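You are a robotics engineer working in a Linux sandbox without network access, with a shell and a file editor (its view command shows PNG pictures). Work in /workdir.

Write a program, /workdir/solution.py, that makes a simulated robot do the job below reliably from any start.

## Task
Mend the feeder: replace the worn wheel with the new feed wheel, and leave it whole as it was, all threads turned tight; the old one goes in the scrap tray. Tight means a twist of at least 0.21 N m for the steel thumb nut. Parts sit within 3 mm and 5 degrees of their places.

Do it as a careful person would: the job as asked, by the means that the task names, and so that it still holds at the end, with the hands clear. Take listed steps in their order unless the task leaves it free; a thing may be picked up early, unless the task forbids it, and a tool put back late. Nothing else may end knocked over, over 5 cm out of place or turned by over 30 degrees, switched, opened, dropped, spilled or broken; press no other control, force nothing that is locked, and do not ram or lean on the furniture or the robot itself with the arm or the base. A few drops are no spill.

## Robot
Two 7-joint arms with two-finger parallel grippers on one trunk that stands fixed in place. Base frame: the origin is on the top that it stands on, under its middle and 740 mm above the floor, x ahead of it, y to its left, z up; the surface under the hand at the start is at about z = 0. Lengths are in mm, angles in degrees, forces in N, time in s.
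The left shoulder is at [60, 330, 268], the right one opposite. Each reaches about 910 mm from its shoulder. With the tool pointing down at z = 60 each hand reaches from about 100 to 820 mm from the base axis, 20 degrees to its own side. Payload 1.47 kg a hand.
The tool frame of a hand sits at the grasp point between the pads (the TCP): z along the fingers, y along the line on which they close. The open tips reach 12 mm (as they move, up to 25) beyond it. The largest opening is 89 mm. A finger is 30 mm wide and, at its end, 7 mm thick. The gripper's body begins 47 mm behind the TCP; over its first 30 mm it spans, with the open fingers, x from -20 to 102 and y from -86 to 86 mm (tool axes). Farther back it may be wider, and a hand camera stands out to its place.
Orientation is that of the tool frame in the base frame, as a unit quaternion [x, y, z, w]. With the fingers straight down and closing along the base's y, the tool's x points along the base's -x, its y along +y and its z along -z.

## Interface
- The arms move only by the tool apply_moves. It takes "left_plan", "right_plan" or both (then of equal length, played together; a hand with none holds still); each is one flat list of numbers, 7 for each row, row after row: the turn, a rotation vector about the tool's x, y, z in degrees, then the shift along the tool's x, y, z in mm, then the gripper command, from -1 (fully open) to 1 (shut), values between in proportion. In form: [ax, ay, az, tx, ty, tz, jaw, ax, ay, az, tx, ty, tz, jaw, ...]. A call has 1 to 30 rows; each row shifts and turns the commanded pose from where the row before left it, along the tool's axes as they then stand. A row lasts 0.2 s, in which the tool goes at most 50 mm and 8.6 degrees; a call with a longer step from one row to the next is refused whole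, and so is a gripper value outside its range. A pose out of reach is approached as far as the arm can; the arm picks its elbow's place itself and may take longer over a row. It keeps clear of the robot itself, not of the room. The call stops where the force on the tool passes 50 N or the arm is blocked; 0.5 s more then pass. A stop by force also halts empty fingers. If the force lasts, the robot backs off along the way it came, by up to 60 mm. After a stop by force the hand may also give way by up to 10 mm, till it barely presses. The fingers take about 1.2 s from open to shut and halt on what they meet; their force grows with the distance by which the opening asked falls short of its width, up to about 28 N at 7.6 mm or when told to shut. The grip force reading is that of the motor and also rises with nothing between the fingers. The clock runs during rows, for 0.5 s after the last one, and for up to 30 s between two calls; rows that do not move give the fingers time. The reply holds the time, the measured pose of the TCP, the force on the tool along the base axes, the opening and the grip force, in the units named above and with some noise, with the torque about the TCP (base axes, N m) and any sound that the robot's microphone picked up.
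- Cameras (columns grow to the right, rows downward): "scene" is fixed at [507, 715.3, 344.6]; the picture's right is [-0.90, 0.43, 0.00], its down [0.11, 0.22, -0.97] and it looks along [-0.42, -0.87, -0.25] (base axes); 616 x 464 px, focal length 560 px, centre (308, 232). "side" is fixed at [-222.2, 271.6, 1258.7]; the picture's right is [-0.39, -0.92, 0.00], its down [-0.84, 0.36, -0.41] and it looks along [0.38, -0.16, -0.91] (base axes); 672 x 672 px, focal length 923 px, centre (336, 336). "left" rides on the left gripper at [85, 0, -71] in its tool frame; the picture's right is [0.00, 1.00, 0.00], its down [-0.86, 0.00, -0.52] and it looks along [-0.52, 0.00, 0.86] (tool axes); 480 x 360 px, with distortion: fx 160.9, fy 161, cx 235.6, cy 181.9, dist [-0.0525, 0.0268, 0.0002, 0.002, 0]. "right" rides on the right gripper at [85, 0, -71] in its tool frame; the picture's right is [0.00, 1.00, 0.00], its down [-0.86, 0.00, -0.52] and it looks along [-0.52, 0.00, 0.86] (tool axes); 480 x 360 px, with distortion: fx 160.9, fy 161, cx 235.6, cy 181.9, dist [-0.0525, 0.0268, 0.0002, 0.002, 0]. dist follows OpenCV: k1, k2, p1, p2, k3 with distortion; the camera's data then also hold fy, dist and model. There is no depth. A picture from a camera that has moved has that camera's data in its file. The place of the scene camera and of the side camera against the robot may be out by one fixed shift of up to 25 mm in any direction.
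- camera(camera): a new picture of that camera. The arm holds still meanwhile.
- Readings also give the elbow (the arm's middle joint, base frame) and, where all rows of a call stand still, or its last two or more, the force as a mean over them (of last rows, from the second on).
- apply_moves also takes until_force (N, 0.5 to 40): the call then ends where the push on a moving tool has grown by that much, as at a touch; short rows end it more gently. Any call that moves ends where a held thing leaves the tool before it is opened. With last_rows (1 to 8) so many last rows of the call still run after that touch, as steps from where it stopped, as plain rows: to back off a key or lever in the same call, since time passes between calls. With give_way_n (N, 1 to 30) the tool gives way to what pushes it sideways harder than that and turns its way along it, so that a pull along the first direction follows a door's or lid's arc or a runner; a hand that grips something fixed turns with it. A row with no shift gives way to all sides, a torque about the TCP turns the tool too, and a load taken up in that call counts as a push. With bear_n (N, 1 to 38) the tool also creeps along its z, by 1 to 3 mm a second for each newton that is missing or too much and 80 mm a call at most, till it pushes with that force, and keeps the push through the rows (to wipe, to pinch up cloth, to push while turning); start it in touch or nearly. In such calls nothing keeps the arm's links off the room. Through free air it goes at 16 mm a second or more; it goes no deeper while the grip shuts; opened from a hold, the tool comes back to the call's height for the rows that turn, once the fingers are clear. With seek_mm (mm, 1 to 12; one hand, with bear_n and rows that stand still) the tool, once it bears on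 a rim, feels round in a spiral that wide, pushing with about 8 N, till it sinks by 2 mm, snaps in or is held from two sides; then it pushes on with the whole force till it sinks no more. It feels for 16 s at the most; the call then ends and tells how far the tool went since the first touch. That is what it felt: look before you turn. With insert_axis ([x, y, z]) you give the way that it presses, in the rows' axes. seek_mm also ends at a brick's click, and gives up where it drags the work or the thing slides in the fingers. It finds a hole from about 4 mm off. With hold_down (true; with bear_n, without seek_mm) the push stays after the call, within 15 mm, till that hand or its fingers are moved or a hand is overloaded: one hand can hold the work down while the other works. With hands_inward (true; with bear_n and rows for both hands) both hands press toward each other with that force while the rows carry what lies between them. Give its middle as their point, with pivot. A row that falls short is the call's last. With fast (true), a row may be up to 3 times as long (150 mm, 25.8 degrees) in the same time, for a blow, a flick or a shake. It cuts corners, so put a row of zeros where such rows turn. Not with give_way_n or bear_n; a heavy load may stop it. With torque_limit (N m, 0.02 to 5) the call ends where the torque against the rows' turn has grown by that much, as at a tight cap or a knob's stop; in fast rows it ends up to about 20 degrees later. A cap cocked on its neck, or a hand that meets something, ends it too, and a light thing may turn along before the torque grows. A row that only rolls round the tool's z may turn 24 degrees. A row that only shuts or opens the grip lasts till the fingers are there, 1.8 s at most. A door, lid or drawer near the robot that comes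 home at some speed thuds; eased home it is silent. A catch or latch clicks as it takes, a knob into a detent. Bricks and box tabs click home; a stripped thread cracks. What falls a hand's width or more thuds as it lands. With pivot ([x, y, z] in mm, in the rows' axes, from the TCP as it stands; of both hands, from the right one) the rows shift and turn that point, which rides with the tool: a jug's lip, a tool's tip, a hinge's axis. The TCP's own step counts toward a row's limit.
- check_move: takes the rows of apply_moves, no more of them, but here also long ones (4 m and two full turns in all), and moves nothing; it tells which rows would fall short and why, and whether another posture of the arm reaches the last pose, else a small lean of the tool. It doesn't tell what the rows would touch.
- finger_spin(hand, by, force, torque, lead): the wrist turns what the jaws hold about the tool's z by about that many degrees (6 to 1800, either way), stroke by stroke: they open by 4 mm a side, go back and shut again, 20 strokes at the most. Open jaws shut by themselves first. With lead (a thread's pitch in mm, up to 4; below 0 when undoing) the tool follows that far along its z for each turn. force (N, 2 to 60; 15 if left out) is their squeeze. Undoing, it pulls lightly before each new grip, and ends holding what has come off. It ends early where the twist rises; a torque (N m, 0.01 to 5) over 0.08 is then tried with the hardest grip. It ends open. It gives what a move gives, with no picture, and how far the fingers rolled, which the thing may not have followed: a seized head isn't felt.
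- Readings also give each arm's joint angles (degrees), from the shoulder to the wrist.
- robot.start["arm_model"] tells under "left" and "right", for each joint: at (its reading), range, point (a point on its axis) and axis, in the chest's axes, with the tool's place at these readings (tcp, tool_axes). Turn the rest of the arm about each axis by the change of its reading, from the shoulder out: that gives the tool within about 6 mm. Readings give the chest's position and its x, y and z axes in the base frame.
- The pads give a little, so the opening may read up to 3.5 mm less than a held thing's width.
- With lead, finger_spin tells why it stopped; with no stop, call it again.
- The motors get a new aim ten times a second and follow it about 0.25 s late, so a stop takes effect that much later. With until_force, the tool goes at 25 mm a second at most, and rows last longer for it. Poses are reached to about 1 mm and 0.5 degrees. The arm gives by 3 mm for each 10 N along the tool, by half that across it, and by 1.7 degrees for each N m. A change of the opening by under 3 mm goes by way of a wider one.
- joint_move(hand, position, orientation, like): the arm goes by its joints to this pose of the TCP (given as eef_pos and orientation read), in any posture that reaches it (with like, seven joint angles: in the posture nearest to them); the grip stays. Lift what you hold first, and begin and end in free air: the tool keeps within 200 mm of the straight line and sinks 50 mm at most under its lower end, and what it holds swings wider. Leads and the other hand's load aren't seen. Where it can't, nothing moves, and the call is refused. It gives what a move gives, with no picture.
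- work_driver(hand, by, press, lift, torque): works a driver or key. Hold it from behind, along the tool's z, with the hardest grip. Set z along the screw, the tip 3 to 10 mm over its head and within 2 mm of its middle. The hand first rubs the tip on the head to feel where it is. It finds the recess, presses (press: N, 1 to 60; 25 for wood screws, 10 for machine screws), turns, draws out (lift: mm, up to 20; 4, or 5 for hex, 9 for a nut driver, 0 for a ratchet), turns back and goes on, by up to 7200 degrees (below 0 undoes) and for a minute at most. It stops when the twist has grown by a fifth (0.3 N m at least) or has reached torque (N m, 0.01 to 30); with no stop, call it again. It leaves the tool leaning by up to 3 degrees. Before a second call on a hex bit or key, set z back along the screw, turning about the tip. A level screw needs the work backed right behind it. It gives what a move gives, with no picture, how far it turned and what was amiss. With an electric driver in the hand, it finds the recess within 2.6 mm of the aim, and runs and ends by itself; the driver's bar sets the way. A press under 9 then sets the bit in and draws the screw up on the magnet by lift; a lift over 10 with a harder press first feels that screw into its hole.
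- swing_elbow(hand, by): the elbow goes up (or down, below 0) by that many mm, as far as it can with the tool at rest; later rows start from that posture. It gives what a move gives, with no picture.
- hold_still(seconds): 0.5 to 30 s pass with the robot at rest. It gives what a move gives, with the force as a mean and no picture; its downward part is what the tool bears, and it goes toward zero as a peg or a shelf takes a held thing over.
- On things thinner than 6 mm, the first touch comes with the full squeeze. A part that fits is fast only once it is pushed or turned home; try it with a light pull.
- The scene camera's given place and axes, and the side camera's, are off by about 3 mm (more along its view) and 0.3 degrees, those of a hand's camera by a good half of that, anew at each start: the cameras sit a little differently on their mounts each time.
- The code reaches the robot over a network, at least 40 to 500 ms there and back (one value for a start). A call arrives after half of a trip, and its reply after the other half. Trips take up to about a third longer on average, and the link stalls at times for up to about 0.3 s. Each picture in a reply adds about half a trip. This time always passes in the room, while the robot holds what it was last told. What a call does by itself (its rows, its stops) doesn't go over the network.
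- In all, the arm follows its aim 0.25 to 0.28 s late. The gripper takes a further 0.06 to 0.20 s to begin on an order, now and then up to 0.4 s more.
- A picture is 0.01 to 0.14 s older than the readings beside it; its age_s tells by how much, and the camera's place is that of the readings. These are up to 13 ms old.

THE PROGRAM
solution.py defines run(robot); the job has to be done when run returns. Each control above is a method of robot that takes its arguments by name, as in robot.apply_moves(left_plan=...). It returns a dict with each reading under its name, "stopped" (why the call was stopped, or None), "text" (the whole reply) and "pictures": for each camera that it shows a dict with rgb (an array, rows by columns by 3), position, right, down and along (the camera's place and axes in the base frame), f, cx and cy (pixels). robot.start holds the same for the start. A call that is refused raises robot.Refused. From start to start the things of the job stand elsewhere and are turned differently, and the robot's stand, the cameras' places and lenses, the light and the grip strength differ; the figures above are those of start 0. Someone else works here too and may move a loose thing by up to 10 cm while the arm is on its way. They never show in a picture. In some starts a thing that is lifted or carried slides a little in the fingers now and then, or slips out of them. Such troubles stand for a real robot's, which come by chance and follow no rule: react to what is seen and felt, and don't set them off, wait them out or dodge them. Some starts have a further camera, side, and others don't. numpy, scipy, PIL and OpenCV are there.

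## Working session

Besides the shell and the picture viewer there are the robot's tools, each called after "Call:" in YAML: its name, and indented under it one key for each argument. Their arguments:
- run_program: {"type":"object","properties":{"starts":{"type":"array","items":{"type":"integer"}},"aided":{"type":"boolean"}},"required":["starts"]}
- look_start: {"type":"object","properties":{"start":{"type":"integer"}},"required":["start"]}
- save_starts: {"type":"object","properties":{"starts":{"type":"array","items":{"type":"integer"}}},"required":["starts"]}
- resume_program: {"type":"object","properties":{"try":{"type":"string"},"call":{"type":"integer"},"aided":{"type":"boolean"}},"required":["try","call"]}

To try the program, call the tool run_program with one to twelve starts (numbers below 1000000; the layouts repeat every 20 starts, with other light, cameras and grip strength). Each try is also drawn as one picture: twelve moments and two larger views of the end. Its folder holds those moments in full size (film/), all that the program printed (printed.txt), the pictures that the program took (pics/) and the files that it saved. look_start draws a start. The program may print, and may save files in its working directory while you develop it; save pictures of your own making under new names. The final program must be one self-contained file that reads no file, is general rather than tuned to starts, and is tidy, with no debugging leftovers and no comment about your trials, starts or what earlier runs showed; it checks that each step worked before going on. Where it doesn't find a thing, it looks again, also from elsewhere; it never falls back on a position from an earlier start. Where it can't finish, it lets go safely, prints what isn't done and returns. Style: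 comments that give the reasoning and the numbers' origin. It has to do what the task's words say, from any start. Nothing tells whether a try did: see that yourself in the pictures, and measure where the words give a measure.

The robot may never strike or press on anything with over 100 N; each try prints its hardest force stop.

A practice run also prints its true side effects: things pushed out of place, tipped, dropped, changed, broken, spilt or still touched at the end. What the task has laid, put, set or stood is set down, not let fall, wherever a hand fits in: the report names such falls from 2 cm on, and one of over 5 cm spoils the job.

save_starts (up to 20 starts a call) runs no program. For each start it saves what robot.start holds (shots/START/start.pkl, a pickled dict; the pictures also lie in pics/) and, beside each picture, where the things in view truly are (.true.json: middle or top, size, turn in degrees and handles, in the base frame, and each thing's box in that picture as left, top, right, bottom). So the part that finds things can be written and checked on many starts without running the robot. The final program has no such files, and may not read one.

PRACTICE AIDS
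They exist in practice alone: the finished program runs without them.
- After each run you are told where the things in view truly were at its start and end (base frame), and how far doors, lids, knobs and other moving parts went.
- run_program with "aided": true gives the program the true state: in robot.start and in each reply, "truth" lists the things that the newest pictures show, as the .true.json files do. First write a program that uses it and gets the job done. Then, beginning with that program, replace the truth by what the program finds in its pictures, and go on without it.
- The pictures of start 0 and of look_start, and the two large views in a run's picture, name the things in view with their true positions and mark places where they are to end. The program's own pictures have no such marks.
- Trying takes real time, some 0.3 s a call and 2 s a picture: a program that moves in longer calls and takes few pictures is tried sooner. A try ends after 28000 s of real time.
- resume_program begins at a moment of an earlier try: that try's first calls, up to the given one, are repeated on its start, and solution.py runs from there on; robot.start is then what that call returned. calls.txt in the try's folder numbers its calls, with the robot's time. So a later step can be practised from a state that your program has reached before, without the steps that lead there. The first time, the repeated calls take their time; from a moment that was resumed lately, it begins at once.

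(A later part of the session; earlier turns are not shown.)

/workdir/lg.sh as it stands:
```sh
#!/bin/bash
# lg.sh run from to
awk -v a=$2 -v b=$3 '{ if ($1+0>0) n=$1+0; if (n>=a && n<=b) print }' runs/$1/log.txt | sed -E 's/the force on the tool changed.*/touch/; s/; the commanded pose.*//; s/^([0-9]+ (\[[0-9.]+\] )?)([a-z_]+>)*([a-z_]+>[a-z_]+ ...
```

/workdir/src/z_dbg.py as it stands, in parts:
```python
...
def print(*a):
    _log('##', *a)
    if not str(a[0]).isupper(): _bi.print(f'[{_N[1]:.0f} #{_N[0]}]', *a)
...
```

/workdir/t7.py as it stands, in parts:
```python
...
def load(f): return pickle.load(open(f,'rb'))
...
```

```bash
cd /workdir; ./lg.sh 027_start100 140 200 230; grep PIC runs/027_start100/log.txt | cut -c1-330 | sed -n 5,18p
```

```text
140 [240.3] take_off>unscrew>stroke [162.2, 202.0, 121.0] h69.2 tl [-0.2  0. ] F [0.0, 4.5, 3.0] Tz -0.05 w 26.3 g 23.1  
141 [241.9] stroke>grip_nut>jaws [162.2, 202.1, 121.0] h69.2 tl [-0.2  0. ] F [0.2, -0.4, 0.2] Tz 0.01 w 36.1 g 0.1  
142 [244.6] unscrew>stroke>grip_nut [163.0, 201.7, 121.2] h187.9 tl [-0.3 -0.1] F [-0.5, -0.1, 0.4] Tz 0.01 w 36.1 g 0.0  
143 [245.4] grip_nut>settle>move [161.6, 202.3, 121.1] h188.6 tl [0.1 0.5] F [-0.2, -0.8, -0.3] Tz -0.02 w 36.1 g 0.0  
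144 [246.2] grip_nut>settle>move [162.7, 202.6, 122.1] h188.6 tl [ 0.1 -0.1] F [0.3, -0.8, -0.3] Tz -0.01 w 36.1 g 0.0  
145 [247.3] grip_nut>close_on>jaws [162.8, 202.2, 122.1] h188.9 tl [ 0.1 -0.1] F [-0.4, 0.0, -0.5] Tz 0.02 w 27.6 g 23.2  
146 [249.9] take_off>unscrew>stroke [162.2, 202.4, 122.3] h68.9 tl [0.1 0.1] F [1.2, 1.7, -2.0] Tz -0.01 w 25.7 g 22.9  
147 [251.0] stroke>grip_nut>jaws [161.9, 201.6, 123.2] h69.0 tl [ 0.  -0.4] F [-1.0, -0.2, 0.0] Tz -0.03 w 35.7 g 0.1  
148 [253.8] unscrew>stroke>grip_nut [162.4, 201.1, 123.6] h188.1 tl [ 0.1 -0.2] F [0.1, -0.2, -0.2] Tz -0.01 w 35.7 g 0.1  
149 [254.5] grip_nut>settle>move [162.8, 202.7, 121.8] h188.8 tl [ 0.1 -0.2] F [0.0, -0.4, 0.3] Tz 0.01 w 35.7 g 0.0  
150 [255.4] grip_nut>settle>move [162.9, 202.6, 121.7] h188.4 tl [-0.1  0.3] F [0.4, -0.7, -0.3] Tz -0.01 w 35.7 g 0.1  
151 [256.1] grip_nut>settle>move [161.0, 201.7, 122.9] h188.9 tl [-0.1 -0.4] F [0.3, -0.2, 0.3] Tz 0.0 w 35.7 g 0.0  
152 [256.9] grip_nut>settle>move [162.7, 203.4, 122.0] h188.9 tl [-0.1  0.2] F [0.0, -0.3, -1.4] Tz 0.01 w 35.7 g 0.1  
153 [258.1] grip_nut>close_on>jaws [162.8, 202.3, 122.2] h188.8 tl [-0.1 -0. ] F [0.6, -4.7, 0.3] Tz 0.02 w 27.7 g 23.0  
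154 [260.6] take_off>unscrew>stroke [161.9, 201.7, 122.6] h68.9 tl [0. 0.] F [0.0, -5.5, -1.1] Tz -0.03 w 26.1 g 23.3  
155 [261.7] take_off>unscrew>feel [162.0, 201.7, 122.6] h69.1 tl [-0.2  0. ] F [-1.0, -0.6, 0.5] Tz 0.06 w 26.1 g 23.2 STOP row 3 (left hand): touch
156 [262.8] stroke>grip_nut>jaws [162.8, 202.4, 122.8] h68.5 tl [-0.2  0.1] F [-0.6, 0.9, 0.7] Tz 0.01 w 36.2 g 0.0  
157 [265.4] unscrew>stroke>grip_nut [162.7, 201.5, 122.8] h188.5 tl [0.3 0. ] F [0.5, 0.3, 0.8] Tz -0.04 w 36.2 g 0.1  
158 [266.2] grip_nut>settle>move [162.8, 202.6, 123.0] h189.3 tl [-0.2 -0. ] F [-0.2, -0.8, 0.1] Tz 0.02 w 36.2 g 0.1  
159 [267.5] grip_nut>close_on>jaws [162.1, 202.0, 123.3] h189.3 tl [-0.2 -0.1] F [-0.5, -2.4, -0.3] Tz -0.01 w 27.5 g 22.5  
160 [270.1] take_off>unscrew>stroke [161.7, 201.2, 123.8] h69.1 tl [-0.1 -0.5] F [0.1, -6.9, -0.1] Tz -0.01 w 25.5 g 22.8  
161 [271.4] take_off>unscrew>feel [161.8, 201.2, 123.8] h69.2 tl [-0.2 -0.3] F [-4.0, -4.4, -0.1] Tz 0.03 w 25.5 g 22.3 STOP row 4 (left hand): touch
162 [272.9] stroke>grip_nut>jaws [161.8, 201.2, 123.7] h69.2 tl [-0.2 -0.3] F [-0.4, 0.0, -0.9] Tz 0.0 w 36.2 g 0.1  
163 [275.7] unscrew>stroke>grip_nut [162.6, 203.1, 123.5] h188.0 tl [-0.6  0.2] F [-0.1, -0.8, 1.1] Tz 0.03 w 36.2 g 0.2  
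164 [276.6] grip_nut>settle>move [162.2, 202.5, 124.6] h189.1 tl [ 0.4 -0.1] F [0.2, -1.1, 1.1] Tz 0.0 w 36.2 g 0.0  
165 [277.3] grip_nut>settle>move [162.0, 201.3, 123.5] h188.5 tl [0.2 0. ] F [-0.1, -0.2, -0.6] Tz 0.0 w 36.2 g 0.1  
166 [278.1] grip_nut>settle>move [160.9, 202.4, 123.5] h188.5 tl [-0.2 -0. ] F [-0.2, 0.5, 0.4] Tz 0.0 w 36.2 g 0.0  
167 [278.8] grip_nut>settle>move [162.5, 202.1, 124.5] h189.1 tl [-0.2 -0. ] F [-0.2, -0.3, 0.6] Tz 0.0 w 36.2 g 0.0  
168 [280.2] grip_nut>close_on>jaws [162.6, 202.0, 124.4] h189.1 tl [-0.2 -0. ] F [0.5, -0.6, 0.3] Tz 0.0 w 27.4 g 23.5  
169 [282.7] take_off>unscrew>stroke [162.5, 201.9, 124.3] h69.3 tl [-0.2  0.3] F [-6.8, -0.6, -0.3] Tz 0.0 w 25.7 g 23.2  
170 [284.7] take_off>unscrew>feel [163.9, 202.0, 131.1] h68.8 tl [0.2 0.3] F [0.2, -0.1, -1.9] Tz -0.01 w 25.7 g 22.4  
171 [285.5] choose>rise>move [163.0, 202.1, 137.3] h68.8 tl [-0.1  0.1] F [-0.3, -0.1, -0.2] Tz 0.01 w 25.7 g 22.3  
173 [288.5] carry_to>travel>move [276.5, 304.7, 137.6] h-6.3 tl [0.2 0.1] F [0.2, 0.7, 0.1] Tz -0.01 w 25.0 g 1.0  {'heard': 'thud'}
174 [289.6] park>set_down>move [273.8, 304.7, 108.5] h-6.7 tl [0.  0.3] F [-0.1, 0.0, -0.1] Tz 0.01 w 0.1 g 18.6 STOP row 3 (left hand): the held thing left the tool
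## Trouble: the part slipped in the fingers.
175 [290.4] recover>jaws [274.7, 305.0, 109.5] h-6.5 tl [0.  0.3] F [-0.2, 0.2, -0.6] Tz 0.0 w 0.1 g 17.8  
176 [293.5] recover>feel [273.6, 305.5, 169.9] h-6.5 tl [0.1 0.3] F [0.6, -0.4, 0.0] Tz 0.0 w 0.1 g 18.4  
177 [295.2] recover>unfold>unfold [276.0, 304.6, 350.5] h-6.4 tl [0.1 0.2] F [1.5, 0.5, -0.1] Tz 0.0 w 0.1 g 18.1  
178 [296.0] recover>unfold>unfold [289.5, 304.3, 350.4] h-6.4 tl [-0.1  0.2] F [-0.5, -0.1, 1.5] Tz 0.02 w 0.1 g 18.3  
179 [297.4] recover>unfold>unfold [290.4, 100.0, 349.7] h0.1 tl [-0.   0.2] F [1.0, 0.7, -0.7] Tz 0.01 w 0.1 g 18.1  
181 [301.7] views_round>travel>move [256.8, 269.3, 349.7] h232.6 tl [ 0.1 -0.5] F [-0.7, 0.7, -0.1] Tz 0.04 w 88.6 g 0.0  
182 [303.2] views_round>travel>move [254.4, 267.2, 169.4] h233.1 tl [-0.1  0.1] F [0.1, 0.3, 0.1] Tz 0.03 w 88.6 g 0.1  
183 locate>views_round>look PIC 10 [(' cover', 193, 130, 97, -90, 1), (' wheel', 303, 8, 9, -126, 0), ('mb nut', 105, 258, 13, 6, 90), ('mb nut', 202, -56, 8, 0, 0), (' wheel', 170, 130, 57, -90, 0)]
185 [306.0] views_round>travel>move [304.5, 279.4, 169.3] h-52.6 tl [-0.2  0.2] F [0.1, -0.6, -0.4] Tz -0.01 w 88.6 g 0.1  
186 locate>views_round>look PIC 11 [(' cover', 193, 130, 97, -90, 1), (' wheel', 303, 8, 9, -126, 0), ('collar', 223, 130, 75, -90, 0), ('mb nut', 105, 258, 13, 6, 90), ('mb nut', 202, -56, 8, 0, 0), (' wheel', 170, 130, 57, -90, 
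188 [309.2] views_round>travel>move [308.3, 328.0, 171.1] h39.5 tl [ 0.1 -0.1] F [-0.3, 0.6, -0.2] Tz 0.01 w 88.6 g 0.1  
189 locate>views_round>look PIC 12 [(' cover', 193, 130, 97, -90, 1), (' wheel', 303, 8, 9, -126, 0), ('mb nut', 105, 258, 13, 6, 90), ('mb nut', 202, -56, 8, 0, 0), (' wheel', 170, 130, 57, -90, 0)]
191 [312.0] views_round>travel>move [265.5, 342.9, 170.5] h114.1 tl [-0.3  0. ] F [-0.4, -0.4, -0.1] Tz 0.02 w 88.6 g 0.0  
192 locate>views_round>look PIC 13 [(' cover', 193, 130, 97, -90, 1), (' wheel', 303, 8, 9, -126, 0), ('mb nut', 105, 258, 13, 6, 90), ('mb nut', 202, -56, 8, 0, 0), (' wheel', 170, 130, 57, -90, 0)]
## SEARCH 0.59 88 [(np.float64(0.47), 0, 0), (np.float64(0.46), 50, -1), (np.float64(0.55), 90, -1), (np.float64(0.4), 180, 0)]
## LOCATE second thumb nut [106.81 255.78  12.8 ] 90 -82 0.55
194 [325.1] views_round>travel>move [147.3, 168.6, 171.2] h239.2 tl [ 0.5 -0.1] F [-0.6, 0.1, -0.4] Tz -0.01 w 88.6 g 0.1  
195 [327.5] views_round>travel>move [85.9, 165.5, 170.9] h168.6 tl [0.2 0.1] F [-0.3, 0.6, 0.1] Tz 0.0 w 88.6 g 0.0  
196 locate>views_round>look PIC 14 [(' cover', 193, 130, 97, -90, 1), (' wheel', 303, 8, 9, -126, 0), ('mb nut', 105, 258, 13, 6, 90), ('mb nut', 202, -56, 8, 0, 0), (' wheel', 170, 130, 57, -90, 0), ('p tray', 258, -168, 14, -69,
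198 [330.5] views_round>travel>move [129.7, 157.2, 169.2] h252.6 tl [0.1 0.1] F [-0.3, -0.2, 0.7] Tz 0.01 w 88.6 g 0.1  
199 locate>views_round>look PIC 15 [(' cover', 193, 130, 97, -90, 1), (' wheel', 303, 8, 9, -126, 0), ('mb nut', 105, 258, 13, 6, 90), ('mb nut', 202, -56, 8, 0, 0), (' wheel', 170, 130, 57, -90, 0), ('p tray', 258, -168, 14, -69,
18 survey>look PIC 5 [(' cover', 193, 130, 98, -90, 0), (' wheel', 303, 8, 9, -126, 0), ('mb nut', 162, 202, 97, -90, 0), ('mb nut', 162, 58, 97, -90, 0), (' wheel', 170, 130, 57, -90, 0), ('p tray', 258, -168, 14, -69, 0)]
95 take_off>locate>views_round>look PIC 6 [(' cover', 193, 130, 98, -90, 0), (' wheel', 303, 8, 9, -126, 0), ('mb nut', 162, 202, 97, -90, 0), ('mb nut', 202, -56, 8, 0, 0), (' wheel', 170, 130, 57, -90, 0), ('p tray', 258, -168, 14, -69, 0)]
98 take_off>locate>views_round>look PIC 7 [(' cover', 193, 130, 98, -90, 0), (' wheel', 303, 8, 9, -126, 0), ('mb nut', 162, 202, 97, -90, 0), ('mb nut', 202, -56, 8, 0, 0), (' wheel', 170, 130, 57, -90, 0), ('p tray', 258, -168, 14, -69, 0)]
101 take_off>locate>views_round>look PIC 8 [(' cover', 193, 130, 98, -90, 0), (' wheel', 303, 8, 9, -126, 0), ('mb nut', 162, 202, 97, -90, 0), ('mb nut', 202, -56, 8, 0, 0), (' wheel', 170, 130, 57, -90, 0), ('p tray', 258, -168, 14, -69, 0)]
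104 take_off>locate>views_round>look PIC 9 [(' cover', 193, 130, 98, -90, 0), (' wheel', 303, 8, 9, -126, 0), ('mb nut', 162, 202, 97, -90, 0), ('mb nut', 202, -56, 8, 0, 0), (' wheel', 170, 130, 57, -90, 0), ('p tray', 258, -168, 14, -69, 0)]
183 take_off>locate>views_round>look PIC 10 [(' cover', 193, 130, 97, -90, 1), (' wheel', 303, 8, 9, -126, 0), ('mb nut', 105, 258, 13, 6, 90), ('mb nut', 202, -56, 8, 0, 0), (' wheel', 170, 130, 57, -90, 0)]
186 take_off>locate>views_round>look PIC 11 [(' cover', 193, 130, 97, -90, 1), (' wheel', 303, 8, 9, -126, 0), ('collar', 223, 130, 75, -90, 0), ('mb nut', 105, 258, 13, 6, 90), ('mb nut', 202, -56, 8, 0, 0), (' wheel', 170, 130, 57, -90, 0)]
189 take_off>locate>views_round>look PIC 12 [(' cover', 193, 130, 97, -90, 1), (' wheel', 303, 8, 9, -126, 0), ('mb nut', 105, 258, 13, 6, 90), ('mb nut', 202, -56, 8, 0, 0), (' wheel', 170, 130, 57, -90, 0)]
192 take_off>locate>views_round>look PIC 13 [(' cover', 193, 130, 97, -90, 1), (' wheel', 303, 8, 9, -126, 0), ('mb nut', 105, 258, 13, 6, 90), ('mb nut', 202, -56, 8, 0, 0), (' wheel', 170, 130, 57, -90, 0)]
196 take_off>locate>views_round>look PIC 14 [(' cover', 193, 130, 97, -90, 1), (' wheel', 303, 8, 9, -126, 0), ('mb nut', 105, 258, 13, 6, 90), ('mb nut', 202, -56, 8, 0, 0), (' wheel', 170, 130, 57, -90, 0), ('p tray', 258, -168, 14, -69, 0)]
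199 take_off>locate>views_round>look PIC 15 [(' cover', 193, 130, 97, -90, 1), (' wheel', 303, 8, 9, -126, 0), ('mb nut', 105, 258, 13, 6, 90), ('mb nut', 202, -56, 8, 0, 0), (' wheel', 170, 130, 57, -90, 0), ('p tray', 258, -168, 14, -69, 0)]
202 take_off>locate>views_round>look PIC 16 [(' cover', 193, 130, 97, -90, 1), (' wheel', 303, 8, 9, -126, 0), ('mb nut', 105, 258, 13, 6, 90), ('mb nut', 202, -56, 8, 0, 0), (' wheel', 170, 130, 57, -90, 0), ('p tray', 258, -168, 14, -69, 0)]
205 take_off>locate>views_round>look PIC 17 [(' cover', 193, 130, 97, -90, 1), (' wheel', 303, 8, 9, -126, 0), ('mb nut', 105, 258, 13, 6, 90), ('mb nut', 202, -56, 8, 0, 0), (' wheel', 170, 130, 57, -90, 0)]
212 take_off>locate>views_round>look PIC 18 [(' cover', 193, 130, 97, -90, 1), (' wheel', 303, 8, 9, -126, 0), ('mb nut', 105, 258, 13, 6, 90), ('mb nut', 202, -56, 8, 0, 0), (' wheel', 170, 130, 57, -90, 0), ('p tray', 258, -168, 14, -69, 0)]
```

View /workdir/runs/027_start100/film.png

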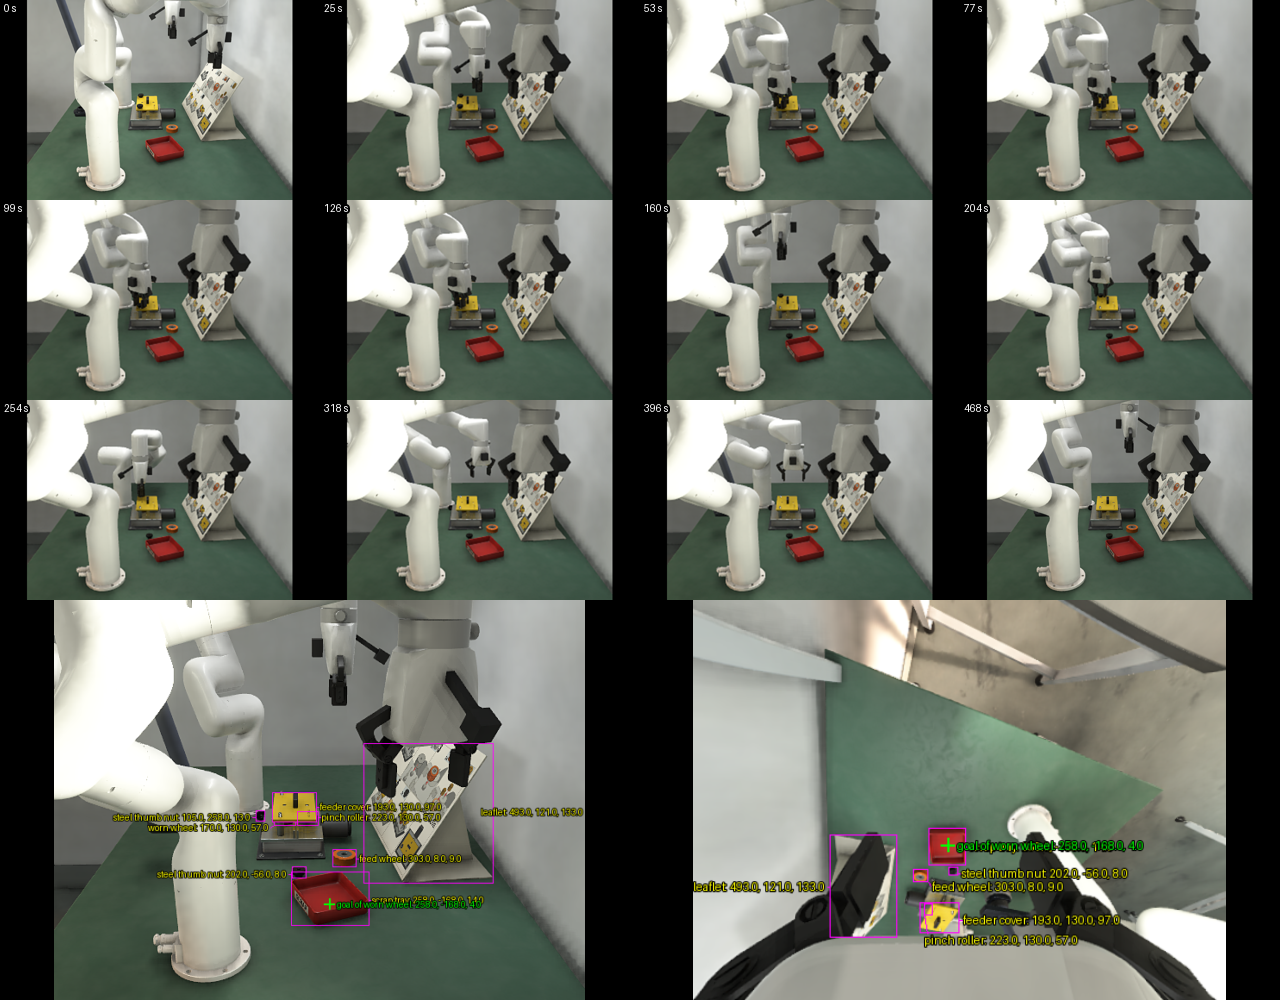

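```bash
cd /workdir; grep -n '##' runs/027_start103/log.txt | grep -v TWISTS | cut -c1-250; n=$(grep -n 'Trouble' runs/027_start103/log.txt | tail -3 | head -1 | cut -d: -f1); sed -n "$((n-8)),$((n+50))p" runs/027_start103/log.txt | sed -E 's/^([0-9]+ (\[[0-9.]+\] )?)([a-z_]+>)*([a-z_]+>[a-z_]+>[a-z_]+)/\1\4/' | cut -c1-210
```

```text
211:## Trouble: the part slipped in the fingers.
226:## SEARCH 0.82 178 [(np.float64(0.81), 0, 0), (np.float64(0.38), 90, -1)]
227:## LOCATE feed wheel [183.55 -45.58   9.  ] 0 0 0.81
236:## SEARCH 0.82 1 [(np.float64(0.81), 0, 0), (np.float64(0.35), 90, -1)]
237:## LOCATE feed wheel [183.69 -45.12   9.  ] 0 0 0.81
264:## CHECK feed wheel [ 0.35 -0.17 -1.06] 0.0 0.61
287:## CHECK collar [ 0.02 -0.27 -0.35] 0.0 0.56
310:## CHECK cover [-0.99 -0.71 -0.55] 0.9 0.78
381:## TURNS 0.4581134609745914
386:## CHECK first thumb nut [-0.09 -0.01 -0.88] 0.0 0.94
411:## Trouble: the left arm did not get to [112. 203. 121.]: it fell short.
428:## SEARCH 0.8 8 [(np.float64(0.75), 0, 0), (np.float64(0.59), 50, -1), (np.float64(0.53), 90, -1), (np.float64(0.63), 180, 0)]
429:## LOCATE second thumb nut [259.31 394.68  11.  ] 0 0 0.75
450:## Trouble: the left arm did not get to [112. 202. 120.]: it fell short.
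467:## SEARCH 0.79 175 [(np.float64(0.74), 0, 0), (np.float64(0.6), 50, -1), (np.float64(0.53), 90, -1), (np.float64(0.64), 180, 0)]
468:## LOCATE second thumb nut [260.   394.15  11.  ] 0 0 0.74
490:## Trouble: the left arm did not get to [111. 202. 121.]: it fell short.
507:## SEARCH 0.8 8 [(np.float64(0.75), 0, 0), (np.float64(0.61), 50, -1), (np.float64(0.53), 90, -1), (np.float64(0.64), 180, 0)]
508:## LOCATE second thumb nut [259.01 245.79  11.  ] 0 0 0.75
576:## TURNS 0.2977581324745544
581:## CHECK second thumb nut [-0.05  0.01 -1.68] 0.0 0.96
663:## The feeder is mended.
414 [648.2] lower_to_pin>settle>move [111.0, 203.9, 138.6] h52.0 tl [ 0.2 -0.1] F [-0.8, 0.0, -0.1] Tz 0.01 w 25.4 g 21.0  
415 [648.9] lower_to_pin>settle>move [112.0, 203.1, 138.3] h51.8 tl [ 0.1 -0.2] F [1.0, 0.7, -0.5] Tz -0.01 w 25.4 g 21.1  
416 [650.5] start_thread>lower_to_pin>feel [112.5, 203.2, 133.4] h52.0 tl [-0.3 -0.2] F [0.3, 1.0, -0.8] Tz -0.01 w 25.4 g 20.8  
417 [651.3] lower_to_pin>settle>move [112.5, 203.2, 133.4] h52.0 tl [-0.3 -0.2] F [-0.7, -0.3, -1.3] Tz 0.04 w 25.4 g 20.8  {'left hand out of reach, approached as far as the arm can': "row 1 (row 1: the arm wo
418 [652.0] lower_to_pin>settle>move [112.5, 203.2, 133.4] h52.0 tl [-0.3 -0.2] F [0.9, -0.6, -0.8] Tz 0.02 w 25.4 g 21.5  {'left hand out of reach, approached as far as the arm can': "row 1 (row 1: the arm wou
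419 [652.8] lower_to_pin>settle>move [112.5, 203.2, 133.4] h52.0 tl [-0.3 -0.2] F [0.1, 0.0, -1.3] Tz -0.01 w 25.4 g 21.4  {'left hand out of reach, approached as far as the arm can': "row 1 (row 1: the arm wou
420 [653.6] lower_to_pin>settle>move [112.5, 203.2, 133.4] h52.0 tl [-0.3 -0.2] F [0.2, 0.9, -1.5] Tz 0.04 w 25.4 g 21.1  {'left hand out of reach, approached as far as the arm can': "row 1 (row 1: the arm woul
421 [656.7] screw_on>start_thread>feel [112.5, 203.2, 133.4] h52.0 tl [-0.3 -0.2] F [0.2, -0.7, -0.8] Tz 0.02 w 25.4 g 21.2  
## Trouble: the left arm did not get to [112. 203. 121.]: it fell short.
422 [657.5] recover>jaws [112.5, 203.2, 133.4] h52.0 tl [-0.3 -0.2] F [-0.3, 0.6, -0.6] Tz 0.01 w 25.4 g 21.1  
423 [659.7] recover>feel [112.4, 203.2, 169.9] h52.0 tl [-0.3 -0.2] F [-0.1, 0.6, -0.8] Tz 0.02 w 25.4 g 20.4  
425 [663.1] carry_to>travel>move [260.0, 395.0, 170.7] h18.1 tl [-0.1  0.2] F [-0.4, -0.2, -0.4] Tz -0.01 w 25.4 g 20.3  
426 [664.8] park>set_down>move [260.4, 394.5, 59.7] h18.2 tl [-0.1 -0.4] F [0.6, 0.3, -1.0] Tz 0.0 w 25.4 g 20.7  
427 [668.4] park>set_down>feel [261.2, 396.3, 28.8] h18.2 tl [-0.2 -0.5] F [0.4, 0.2, 0.8] Tz 0.03 w 25.4 g 20.7 STOP row 15 (left hand): the force on the tool changed by as much as was asked; the commanded pos
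428 [669.5] park>set_down>feel [261.4, 396.1, 28.8] h18.2 tl [-0.2 -0.5] F [0.5, -1.0, 0.6] Tz -0.03 w 25.4 g 20.6 STOP row 2 (left hand): the force on the tool changed by as much as was asked; the commanded po
429 [670.6] park>set_down>jaws [261.4, 395.4, 28.6] h18.2 tl [-0.2 -0.5] F [-0.3, -0.3, -0.5] Tz -0.01 w 41.9 g 0.2  
430 [672.0] set_down>rise>move [262.1, 394.5, 168.6] h18.1 tl [ 0.1 -0.5] F [0.1, 0.3, 0.3] Tz 0.0 w 41.9 g 0.0  
432 [675.9] views_round>travel>move [259.2, 355.7, 171.9] h257.1 tl [0. 0.] F [0.4, -0.5, 0.7] Tz 0.0 w 88.5 g 0.0  
433 locate>views_round>look PIC 40 [(' cover', 142, 129, 98, -90, 0), (' wheel', 120, 130, 57, -30, 0), ('mb nut', 260, 394, 8, 86, 0), ('mb nut', 112, 58, 97, 52, 0), (' wheel', 180, -240, 13, -110, 0)]
435 [678.8] views_round>travel>move [297.8, 381.3, 171.0] h-27.4 tl [-0.5  0.4] F [0.3, 0.7, -0.4] Tz 0.03 w 88.7 g 0.0  
436 locate>views_round>look PIC 41 [(' cover', 142, 129, 98, -90, 0), (' wheel', 120, 130, 57, -30, 0), ('collar', 173, 130, 75, -90, 0), ('mb nut', 260, 394, 8, 86, 0), ('mb nut', 112, 58, 97, 52, 0), (' wheel
438 [682.2] views_round>travel>move [283.1, 429.7, 170.2] h64.1 tl [ 0.1 -0.1] F [0.0, -0.9, -1.4] Tz -0.04 w 88.4 g 0.0  
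439 locate>views_round>look PIC 42 [(' cover', 142, 129, 98, -90, 0), (' wheel', 120, 130, 57, -30, 0), ('mb nut', 260, 394, 8, 86, 0), ('mb nut', 112, 58, 97, 52, 0), (' wheel', 180, -240, 13, -110, 0)]
441 [685.0] views_round>travel>move [235.6, 426.8, 170.9] h138.5 tl [0.3 0.1] F [0.1, 0.1, -1.2] Tz -0.01 w 88.4 g 0.0  
442 locate>views_round>look PIC 43 [(' cover', 142, 129, 98, -90, 0), (' wheel', 120, 130, 57, -30, 0), ('mb nut', 260, 394, 8, 86, 0), ('mb nut', 112, 58, 97, 52, 0), (' wheel', 180, -240, 13, -110, 0)]
## SEARCH 0.8 8 [(np.float64(0.75), 0, 0), (np.float64(0.59), 50, -1), (np.float64(0.53), 90, -1), (np.float64(0.63), 180, 0)]
## LOCATE second thumb nut [259.31 394.68  11.  ] 0 0 0.75
444 [695.7] pick_up>travel>move [259.4, 394.8, 170.7] h17.9 tl [-0.3 -0.4] F [0.5, -0.3, -0.2] Tz -0.04 w 41.7 g 0.1  
445 pick_up>still_there>look PIC 44 [(' cover', 142, 129, 98, -90, 0), (' wheel', 120, 130, 57, -30, 0), ('collar', 173, 130, 75, -90, 0), ('mb nut', 260, 394, 8, 86, 0), ('mb nut', 112, 58, 97, 52, 0), (' whee
446 [697.2] fetch>pick_up>move [258.6, 395.0, 79.7] h17.9 tl [-0.   0.1] F [0.6, 0.9, 0.2] Tz -0.02 w 41.7 g 0.0  
447 pick_up>still_there>look PIC 45 [(' cover', 142, 129, 98, -90, 0), (' wheel', 120, 130, 57, -30, 0), ('collar', 173, 130, 75, -90, 0), ('mb nut', 260, 394, 8, 86, 0), ('mb nut', 112, 58, 97, 52, 0), (' whee
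448 [698.3] reach_round>settle>move [261.5, 395.9, 48.2] h17.8 tl [0.1 0.1] F [1.1, 1.2, 0.4] Tz -0.05 w 41.7 g 0.1  
449 [699.1] reach_round>settle>move [260.3, 394.5, 49.3] h17.8 tl [0.1 0.1] F [-0.7, 0.3, 0.1] Tz -0.01 w 41.7 g 0.0  
450 [701.0] take>reach_round>feel [259.3, 394.3, 29.0] h17.8 tl [0.1 0.1] F [-0.5, -0.5, -0.1] Tz -0.01 w 41.7 g 0.0  
451 [701.8] reach_round>settle>move [260.0, 394.5, 28.0] h17.8 tl [0.2 0. ] F [0.3, 0.6, 0.1] Tz -0.02 w 41.7 g 0.0  
452 [703.2] take>close_on>jaws [259.9, 394.9, 28.0] h17.8 tl [-0.2  0.1] F [-0.9, -0.7, 0.2] Tz 0.0 w 25.5 g 21.0  
453 [704.5] pick_up>take>feel [261.0, 394.5, 40.9] h17.8 tl [-0.2  0.1] F [0.4, 0.9, -0.7] Tz 0.0 w 25.5 g 20.6  
454 [706.3] travel>rise>move [260.0, 394.6, 169.9] h17.8 tl [-0.2  0.1] F [-0.4, -0.1, -0.3] Tz -0.02 w 25.5 g 20.8  
455 [709.5] carry_to>travel>move [111.8, 204.4, 170.4] h52.1 tl [ 0.1 -0.2] F [0.3, -0.6, -0.5] Tz -0.01 w 25.5 g 21.6  
456 [710.5] lower_to_pin>settle>move [110.6, 202.0, 138.2] h52.0 tl [ 0.1 -0.2] F [0.5, -0.5, 0.0] Tz -0.04 w 25.5 g 20.6  
457 [711.2] lower_to_pin>settle>move [110.8, 202.1, 137.7] h52.0 tl [-0.2  0.3] F [-0.3, 0.8, -0.9] Tz -0.02 w 25.5 g 20.8  
458 [712.9] start_thread>lower_to_pin>feel [111.8, 202.0, 133.0] h52.0 tl [-0.1  0.2] F [-1.1, -0.3, -0.5] Tz 0.0 w 25.5 g 20.8  
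459 [713.6] lower_to_pin>settle>move [111.8, 202.0, 133.0] h52.0 tl [-0.1  0.2] F [-0.1, -0.1, -1.3] Tz -0.02 w 25.5 g 20.9  {'left hand out of reach, approached as far as the arm can': "row 1 (row 1: the arm w
460 [714.4] lower_to_pin>settle>move [111.8, 202.0, 133.0] h52.0 tl [-0.1  0.2] F [-0.6, 0.6, -0.7] Tz -0.01 w 25.5 g 21.3  {'left hand out of reach, approached as far as the arm can': "row 1 (row 1: the arm wo
461 [715.2] lower_to_pin>settle>move [111.8, 202.0, 133.0] h52.0 tl [-0.1  0.2] F [0.3, -0.1, -1.2] Tz 0.01 w 25.5 g 20.9  {'left hand out of reach, approached as far as the arm can': "row 1 (row 1: the arm wou
462 [715.9] lower_to_pin>settle>move [111.8, 202.0, 133.0] h52.0 tl [-0.1  0.2] F [0.7, -0.6, -1.2] Tz -0.03 w 25.5 g 20.9  {'left hand out of reach, approached as far as the arm can': "row 1 (row 1: the arm wo
463 [719.3] screw_on>start_thread>feel [111.8, 202.0, 133.0] h52.0 tl [-0.1  0.2] F [0.3, 0.3, -0.1] Tz 0.02 w 25.5 g 20.7  
## Trouble: the left arm did not get to [112. 202. 120.]: it fell short.
464 [720.1] recover>jaws [111.8, 202.0, 133.0] h52.0 tl [-0.1  0.2] F [0.3, 0.4, -0.6] Tz 0.0 w 25.5 g 21.3  
465 [722.2] recover>feel [111.4, 202.6, 168.3] h52.0 tl [-0.2  0.3] F [0.8, -1.2, -0.3] Tz 0.01 w 25.5 g 21.2  
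467 [725.6] carry_to>travel>move [259.1, 394.6, 169.1] h17.9 tl [-0.2 -0.1] F [-0.4, -0.5, -0.6] Tz 0.0 w 25.5 g 21.2  
468 [727.2] park>set_down>move [261.2, 393.8, 62.2] h17.9 tl [-0.2 -0.1] F [-0.7, -0.9, -0.9] Tz 0.03 w 25.5 g 21.0  
469 [731.0] park>set_down>feel [260.5, 393.5, 27.6] h17.9 tl [-0.1 -0.1] F [0.4, 0.0, -0.2] Tz 0.04 w 25.5 g 20.7 STOP row 16 (left hand): the force on the tool changed by as much as was asked; the commanded po
470 [732.0] park>set_down>feel [260.4, 393.7, 27.6] h17.9 tl [-0.1 -0.1] F [0.8, -1.2, -1.1] Tz -0.03 w 25.5 g 21.0 STOP row 2 (left hand): the force on the tool changed by as much as was asked; the commanded p
471 [733.2] park>set_down>jaws [260.4, 393.7, 27.6] h17.9 tl [-0.1 -0.1] F [-0.1, 1.1, -0.2] Tz 0.02 w 42.1 g 0.0  
472 [734.6] set_down>rise>move [258.8, 393.9, 169.4] h17.9 tl [0.1 0. ] F [0.1, -0.6, -0.2] Tz 0.0 w 42.1 g 0.1  
474 [738.5] views_round>travel>move [260.0, 353.5, 171.0] h256.8 tl [-0.1 -0.2] F [0.5, 0.5, 0.7] Tz -0.04 w 88.9 g 0.1  
475 locate>views_round>look PIC 46 [(' cover', 142, 129, 98, -90, 0), (' wheel', 120, 130, 57, -30, 0), ('mb nut', 260, 394, 8, 85, 0), ('mb nut', 112, 58, 97, 52, 0), (' wheel', 180, -240, 13, -110, 0)]
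477 [741.3] views_round>travel>move [299.0, 378.8, 171.1] h-28.0 tl [-0.3  0.2] F [0.6, 0.1, -0.1] Tz 0.0 w 88.9 g 0.1  
```

```bash
cd /workdir; grep -n '##' runs/027_start104/log.txt | grep -vE 'TWISTS|SEARCH' | cut -c1-250; cat src/z_p1.py; cat runs/028_start104/log.txt | cut -c1-250
```

```text
198:## CHECK feed wheel [0.37 0.18 0.42] 0.0 0.79
223:## CHECK collar [0.06 0.03 3.45] 0.0 0.44
249:## CHECK cover [-0.33  0.15 -0.11] 0.5 0.78
309:## TURNS 0.4969264299480427
314:## CHECK first thumb nut [-0.02  0.15 -1.75] 0.0 0.62
324:## Trouble: the part slipped in the fingers.
340:## LOCATE second thumb nut [251.01 319.47   5.  ] 180 61 0.77
346:## Trouble: the fingers did not close on the second thumb nut.
362:## LOCATE second thumb nut [303.94 370.6    5.  ] 180 -151 0.77
372:## LOCATE second thumb nut [304.3  370.66   5.  ] 180 -97 0.76
401:## LOCATE second thumb nut [275.11 286.58   5.  ] 180 47 0.75
469:## Trouble: the part slipped in the fingers.
484:## LOCATE second thumb nut [465.83 296.44  13.02] 50 113 0.47
494:## LOCATE second thumb nut [465.7  296.69  13.02] 50 96 0.62
516:## LOCATE second thumb nut [284.86 279.58  12.8 ] 90 38 0.63
538:## LOCATE second thumb nut [274.04 291.99  11.  ] 0 0 0.76
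555:## Trouble: the left arm did not get to [262. 202. 138.]: it fell short.
558:## Trouble: the left arm did not get to [271. 260. 170.]: it fell short.
572:## Trouble: the left arm did not get to [259. 270. 170.]: stopped in row 17 (left hand): the arm was blocked (arm near the robot's body); the commanded pose is now the measured one.
576:## Not done: screw on the second thumb nut; tighten the first thumb nut; tighten the second thumb nut.

def run(robot):
    np.set_printoptions(precision=1, suppress=True, linewidth=250)
    arm = Arm(robot, 'left', Table())
    def show(s): _bi.print(s, arm.pose.place, round(arm.pose.yaw), arm.read('joint angles'), arm.read('elbow'), arm.reading['time_s'])
    show('start')
    arm.jaw = 1 - 2 * 42 / 89
    arm.travel(hand_pose((274, 292, 170), 0)); show('upright')
    for k in range(3):
        arm.reading = robot.swing_elbow(hand='left', by=150); show('swung'); _bi.print(arm.reading['text'][:200])
    arm.travel(hand_pose((274, 292, 170), 50)); show('yaw50')
    arm.travel(hand_pose((262, 202, 137), 88)); show('stud')
    arm.reading = robot.swing_elbow(hand='left', by=150); show('swung')
```

```bash
cd /workdir; for d in runs/02[4-7]*; do echo -n "$(grep -c 'start_thread>seek' $d/log.txt) "; done; echo; grep -E 'start_thread' runs/027_start105/log.txt | tail -9 | sed -E 's/^([0-9]+ (\[[0-9.]+\] )?)([a-z_]+>)*([a-z_]+>[a-z_]+>[a-z_]+)/\1\4/' | cut -c1-260; python3 - <<'E'
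import glob,json,numpy as np
for s in range(20):
    f=glob.glob(f'shots/{s}/pics/*.true.json')+glob.glob(f'shots/{s}/*.true.json')
    for g in f:
        t=json.load(open(g)); t=t if isinstance(t,list) else t.get('things',t)
        c=[x for x in t if x['name']=='feeder cover']
        if c:
            c=np.array(c[0]['centre'][:2]); print(s,c,round(np.hypot(*(c+(-31,72)-(60,330)))),end=' | '); break
E
```

```text
 0 2 0 0 0 0 0 0 2 0 0 1 0 0 2 0 0 2 2 2 1 2 2 2 2 2 2 2 
370 [596.5] travel>rise>move [279.2, 303.3, 135.6] h40.2 tl [0. 0.] F [0.8, 0.4, -1.0] Tz -0.03 w 25.9 g 28.1  
371 [598.5] carry_to>travel>move [262.2, 202.5, 139.5] h87.6 tl [ 0.1 -0.1] F [-0.2, -0.3, -0.4] Tz 0.0 w 25.9 g 27.8  
372 [600.4] start_thread>lower_to_pin>feel [261.2, 202.1, 128.1] h87.4 tl [0.1 0.1] F [-0.4, -0.9, -0.2] Tz 0.02 w 25.9 g 27.6  
373 [601.2] lower_to_pin>settle>move [262.9, 202.4, 128.9] h87.4 tl [ 0.1 -0.1] F [0.3, -0.1, 0.0] Tz 0.04 w 25.9 g 28.1  
374 [602.8] screw_on>start_thread>feel [262.0, 202.5, 125.2] h87.4 tl [0.  0.2] F [-1.1, 0.1, 0.3] Tz 0.03 w 25.9 g 28.1 STOP row 5 (left hand): the force on the tool changed by as much as was asked; the commanded pose now lies on the row's line {'stopped in r
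375 [603.7] screw_on>start_thread>feel [262.0, 202.5, 125.2] h87.4 tl [0. 0.] F [-0.6, 0.0, 0.8] Tz 0.01 w 25.9 g 28.1 STOP row 1 (left hand): the force on the tool changed by as much as was asked; the commanded pose now lies on the row's line {'stopped in row
376 [607.1] screw_on>start_thread>seek [262.0, 202.6, 125.2] h87.4 tl [ 0.1 -0.1] F [-0.4, 0.2, 0.7] Tz 0.01 w 25.9 g 28.3 STOP row 3 (left hand): it sank and bears again, or is held from two sides; the commanded pose is now the measured one {'the left tool we
377 [610.3] screw_on>start_thread [261.3, 201.8, 124.3] h207.1 tl [ 0.2 -0.2] F [-2.8, -4.6, 1.6] Tz 0.05 w 25.4 g 28.2  
378 [611.4] screw_on>start_thread>feel [261.3, 201.8, 124.3] h206.9 tl [ 0.3 -0.2] F [0.6, -0.3, 0.3] Tz 0.0 w 25.4 g 27.8 STOP row 2 (left hand): the force on the tool changed by as much as was asked; the commanded pose now lies on the row's line {'stopped in
0 [193. 130.] 164 | 1 [293. 180.] 217 | 2 [193. 130.] 164 | 3 [143. 130.] 138 | 4 [293. 130.] 239 | 5 [293. 130.] 239 | 6 [243. 180.] 171 | 7 [293.  80.] 269 | 8 [343.  80.] 309 | 9 [293. 230.] 204 | 10 [293. 180.] 217 | 11 [343.  80.] 309 | 12 [243. 180.] 171 | 13 [193. 130.] 164 | 14 [293. 230.] 204 | 15 [293. 130.] 239 | 16 [343. 180.] 264 | 17 [343. 130.] 283 | 18 [343. 180.] 264 | 19 [243. 180.] 171 | grep: runs/024_start53/log.txt: No such file or directory
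```

```bash
cd /workdir; head -3 runs/028_start104/calls.txt | cut -c1-200; tail -22 runs/028_start104/calls.txt | cut -c1-160; cat runs/028_start104/printed.txt | cut -c1-200; sed -n 545,580p runs/027_start104/log.txt | sed -E 's/^([0-9]+ (\[[0-9.]+\] )?)([a-z_]+>)*([a-z_]+>[a-z_]+>[a-z_]+)/\1\4/' | cut -c1-330
```

```text
1 0.9 s apply_moves
2 2.4 s apply_moves
3 7.9 s joint_move
548 962.6 s apply_moves
549 964.5 s apply_moves
550 968.4 s apply_moves
551 969.9 s apply_moves
552 971.2 s apply_moves
553 972.9 s apply_moves
554 973.2 s check_move
555 976.4 s apply_moves
556 976.7 s camera
557 977.2 s check_move
558 980.0 s apply_moves
559 980.3 s camera
560 980.8 s check_move
561 984.1 s apply_moves
562 984.4 s camera
563 985.0 s check_move
564 986.8 s apply_moves
565 988.5 s swing_elbow
566 989.6 s swing_elbow
567 990.7 s swing_elbow
568 992.9 s apply_moves
569 994.1 s apply_moves
start [309.1 311.4 170. ] 36 [ -81.7  -34.1   64.1  139.8 -145.   -61.7  175.1] [ 86.2 176.7 524.3] 985.0
upright [273.3 291.  170.3] 0 [ -69.5  -39.2   55.3  146.5 -144.5  -63.3  140.7] [ 44.6 164.3 514.3] 986.8
swung [273.7 291.3 170.1] 0 [ -30.8  -18.8   32.8  143.1 -167.5  -53.5  173. ] [ 32.4 280.1 558.3] 988.5
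time_s: 988.5
left_eef_pos: [273.7, 291.3, 170.1]
left_orientation: [1.0, 0.0, 0.0, 0.0]
left_wrist_force: [0.8, 0.4, 0.3]
left_wrist_torque: [0.01, -0.04, 0.0]
left_gripper_width: 42.6
left_grasp_for
swung [273.6 291.2 170.2] 0 [ -30.9  -18.9   32.9  143.1 -167.4  -53.6  173. ] [ 30.2 276.3 559.4] 989.6
time_s: 989.6
left_eef_pos: [273.6, 291.2, 170.2]
left_orientation: [1.0, -0.001, 0.0, -0.001]
left_wrist_force: [0.2, 0.4, 0.3]
left_wrist_torque: [0.02, -0.02, 0.0]
left_gripper_width: 42.6
left_gra
swung [273.6 291.2 170.2] 0 [ -30.9  -18.9   32.9  143.1 -167.4  -53.6  173. ] [ 30.2 276.3 559.4] 990.7
time_s: 990.7
left_eef_pos: [273.6, 291.2, 170.2]
left_orientation: [1.0, -0.001, 0.0, -0.001]
left_wrist_force: [0.5, 0.7, -0.7]
left_wrist_torque: [-0.01, 0.0, 0.01]
left_gripper_width: 42.6
left_gr
yaw50 [274.2 291.6 170. ] 50 [ -82.1  -54.2   58.4  148.9 -133.9  -73.6  175.3] [ 75.7 103.2 462.7] 992.9
Traceback (most recent call last):
  File "solution.py", line 1633, in run
    arm.travel(hand_pose((262, 202, 137), 88)); show('stud')
    ~~~~~~~~~~^^^^^^^^^^^^^^^^^^^^^^^^^^^^^^^^
  File "solution.py", line 767, in travel
    self.move(goal.putting((0, 0, 0), route[-1]), route)
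    ~~~~~~~~~^^^^^^^^^^^^^^^^^^^^^^^^^^^^^^^^^^^^^^^^^^^
  File "solution.py", line 701, in move
    self.check_arrival(goal.place, self.play(self.rows(self.way(goal, via, 25. if self.load_width else 40.))))
    ~~~~~~~~~~~~~~~~~~^^^^^^^^^^^^^^^^^^^^^^^^^^^^^^^^^^^^^^^^^^^^^^^^^^^^^^^^^^^^^^^^^^^^^^^^^^^^^^^^^^^^^^^^
  File "solution.py", line 697, in check_arrival
    raise Mishap(f'the {self.side} arm did not get to {np.round(place)}: {stopped or "it fell short"}')
<run_path>.Mishap: the left arm did not get to [262. 202. 170.]: it fell short
571 pick_up>still_there>look PIC 59 [(' cover', 293, 130, 98, -90, 0), (' wheel', 270, 130, 57, -150, 0), ('mb nut', 274, 291, 8, 12, 0), ('mb nut', 262, 58, 97, 136, 0), (' wheel', 275, -94, 13, -82, 0), ('p tray', 271, -101, 14, -82, 0)]
572 [996.2] reach_round>settle>move [275.5, 292.7, 50.5] h51.2 tl [-0.1 -0. ] F [-0.4, 0.7, 0.0] Tz 0.01 w 42.2 g 0.0  
573 [997.2] reach_round>settle>move [275.8, 291.8, 48.9] h50.9 tl [ 0.2 -0.2] F [0.1, 1.1, 0.5] Tz -0.01 w 42.2 g 0.0  
574 [998.3] reach_round>settle>move [273.7, 292.2, 48.8] h50.9 tl [ 0.2 -0.2] F [-0.8, 0.9, -1.3] Tz -0.01 w 42.2 g 0.0  
575 [999.3] reach_round>settle>move [275.0, 291.6, 50.4] h50.9 tl [-0.1  0.3] F [0.2, 0.0, -0.8] Tz 0.0 w 42.2 g 0.0  
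576 [1001.7] take>reach_round>feel [274.6, 291.8, 28.5] h50.9 tl [-0.1  0.3] F [-0.5, 0.7, -0.7] Tz 0.01 w 42.2 g 0.2  
577 [1003.3] take>close_on>jaws [274.6, 291.9, 28.4] h50.9 tl [-0.1  0.2] F [0.0, -1.0, -0.1] Tz -0.04 w 27.6 g 27.9  
578 [1004.9] pick_up>take>feel [274.8, 292.6, 39.9] h50.9 tl [-0.1  0.3] F [0.2, 0.4, -0.1] Tz -0.01 w 27.6 g 27.9  
579 [1006.7] travel>rise>move [274.1, 292.6, 137.6] h50.9 tl [-0.1  0.3] F [0.6, 0.2, 0.3] Tz 0.01 w 27.6 g 28.0  
580 [1007.9] carry_to>travel>move [270.8, 260.2, 137.5] h63.8 tl [-0.1  0.2] F [0.8, -0.8, -0.2] Tz -0.01 w 27.6 g 27.8  {'left hand out of reach, approached as far as the arm can': 'row 2 (row 2: joint 6, 7 at its end (1 is at the shoulder); short by 4.0 mm and 1.0 degrees)'}
## Trouble: the left arm did not get to [262. 202. 138.]: it fell short.
581 [1008.9] recover>jaws [270.6, 260.2, 137.0] h63.8 tl [-0.1  0.1] F [-0.1, 0.3, -1.0] Tz -0.02 w 27.6 g 27.4  
582 [1010.8] recover>feel [269.2, 262.9, 156.0] h63.8 tl [-0.1  0.1] F [0.7, 0.3, -0.8] Tz -0.01 w 27.6 g 27.9  {'left hand out of reach, approached as far as the arm can': 'row 5 (row 5: joint 6, 7 at its end (1 is at the shoulder); short by 6.0 mm and 0.0 degrees)'}
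## Trouble: the left arm did not get to [271. 260. 170.]: it fell short.
583 [1011.8] recover>jaws [269.1, 262.9, 155.9] h63.8 tl [-0.1  0.1] F [-0.3, -0.4, -0.9] Tz 0.03 w 27.6 g 27.6  
584 [1013.3] recover>feel [269.3, 264.4, 169.5] h63.3 tl [ 0.3 -0.2] F [-0.8, 0.7, -0.5] Tz -0.02 w 27.6 g 27.1  
585 [1014.4] recover>unfold>unfold [269.3, 264.5, 169.4] h63.3 tl [ 0.3 -0.2] F [0.3, -0.2, -0.6] Tz 0.0 w 27.6 g 28.8  {'left hand out of reach, approached as far as the arm can': 'row 1 (row 1: joint 6, 7 at its end (1 is at the shoulder); short by 38.0 mm and 0.0 degrees)'}
586 [1015.4] recover>unfold>unfold [269.7, 266.4, 180.8] h63.2 tl [ 0.3 -0.2] F [-0.7, 0.0, -0.2] Tz 0.01 w 27.6 g 27.9  {'left hand out of reach, approached as far as the arm can': 'row 1 (row 1: joint 6, 7 at its end (1 is at the shoulder); short by 25.0 mm and 0.0 degrees)'}
587 recover>unfold>unfold joint_move REFUSED it found no way there; nothing moved
589 [1017.8] carry_to>travel>move [274.7, 305.0, 179.4] h38.2 tl [ 0.1 -0.3] F [-0.4, 0.1, -0.3] Tz 0.0 w 27.6 g 27.0  
590 [1018.8] carry_to>travel>move [274.3, 304.3, 169.9] h38.3 tl [-0.3  0.1] F [0.0, 0.5, -0.9] Tz 0.03 w 27.6 g 27.9  
591 [1020.8] park>set_down>move [276.1, 306.2, 59.9] h38.3 tl [0.3 0.1] F [-0.8, 0.3, 0.0] Tz 0.0 w 27.6 g 28.0  
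592 [1024.6] park>set_down>feel [276.4, 305.7, 28.5] h38.3 tl [0.2 0.1] F [-0.1, 1.0, 0.8] Tz -0.01 w 27.6 g 28.0 STOP row 15 (left hand): the force on the tool changed by as much as was asked; the commanded pose now lies on the row's lin {'stopped in row 15 (left hand)': "the force on the tool changed by as much as was asked; t
593 [1026.0] park>set_down>feel [276.4, 305.7, 28.5] h38.3 tl [0.2 0.1] F [0.3, 0.6, -0.2] Tz 0.01 w 27.6 g 28.0 STOP row 3 (left hand): the force on the tool changed by as much as was asked; the commanded pose now lies on the row's line {'stopped in row 3 (left hand)': "the force on the tool changed by as much as was asked; the
594 [1027.4] park>set_down>jaws [276.4, 305.7, 28.4] h38.3 tl [0.2 0.1] F [-0.3, -0.9, -0.4] Tz 0.0 w 41.4 g 0.1  
595 [1029.2] set_down>rise>move [275.1, 305.7, 169.9] h38.3 tl [0.2 0.1] F [0.0, -0.4, -0.2] Tz 0.0 w 41.4 g 0.1  
597 [1033.7] views_round>travel>move [264.5, 280.7, 169.6] h-76.5 tl [ 0.3 -0.1] F [0.3, -0.3, 0.4] Tz 0.01 w 88.8 g 0.1 STOP row 17 (left hand): the arm was blocked (arm near the robot's body); the commanded pose is now the measured one {'stopped in row 17 (left hand)': "the arm was blocked (arm near the robot's body); the comm
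## Trouble: the left arm did not get to [259. 270. 170.]: stopped in row 17 (left hand): the arm was blocked (arm near the robot's body); the commanded pose is now the measured one.
598 [1035.9] recover>unfold>unfold [264.1, 281.0, 350.4] h-76.5 tl [0.3 0. ] F [-0.3, 0.2, 0.3] Tz -0.01 w 88.8 g 0.2  
599 [1036.9] recover>unfold>unfold [284.0, 275.4, 350.8] h-76.6 tl [0.2 0. ] F [0.0, 0.3, 0.9] Tz -0.01 w 88.8 g 0.2  
600 [1041.4] recover>unfold>unfold [290.2, 99.8, 349.8] h-0.2 tl [ 0.2 -0.1] F [0.1, 0.2, 1.6] Tz 0.02 w 88.8 g 0.1  
## Not done: screw on the second thumb nut; tighten the first thumb nut; tighten the second thumb nut.
```

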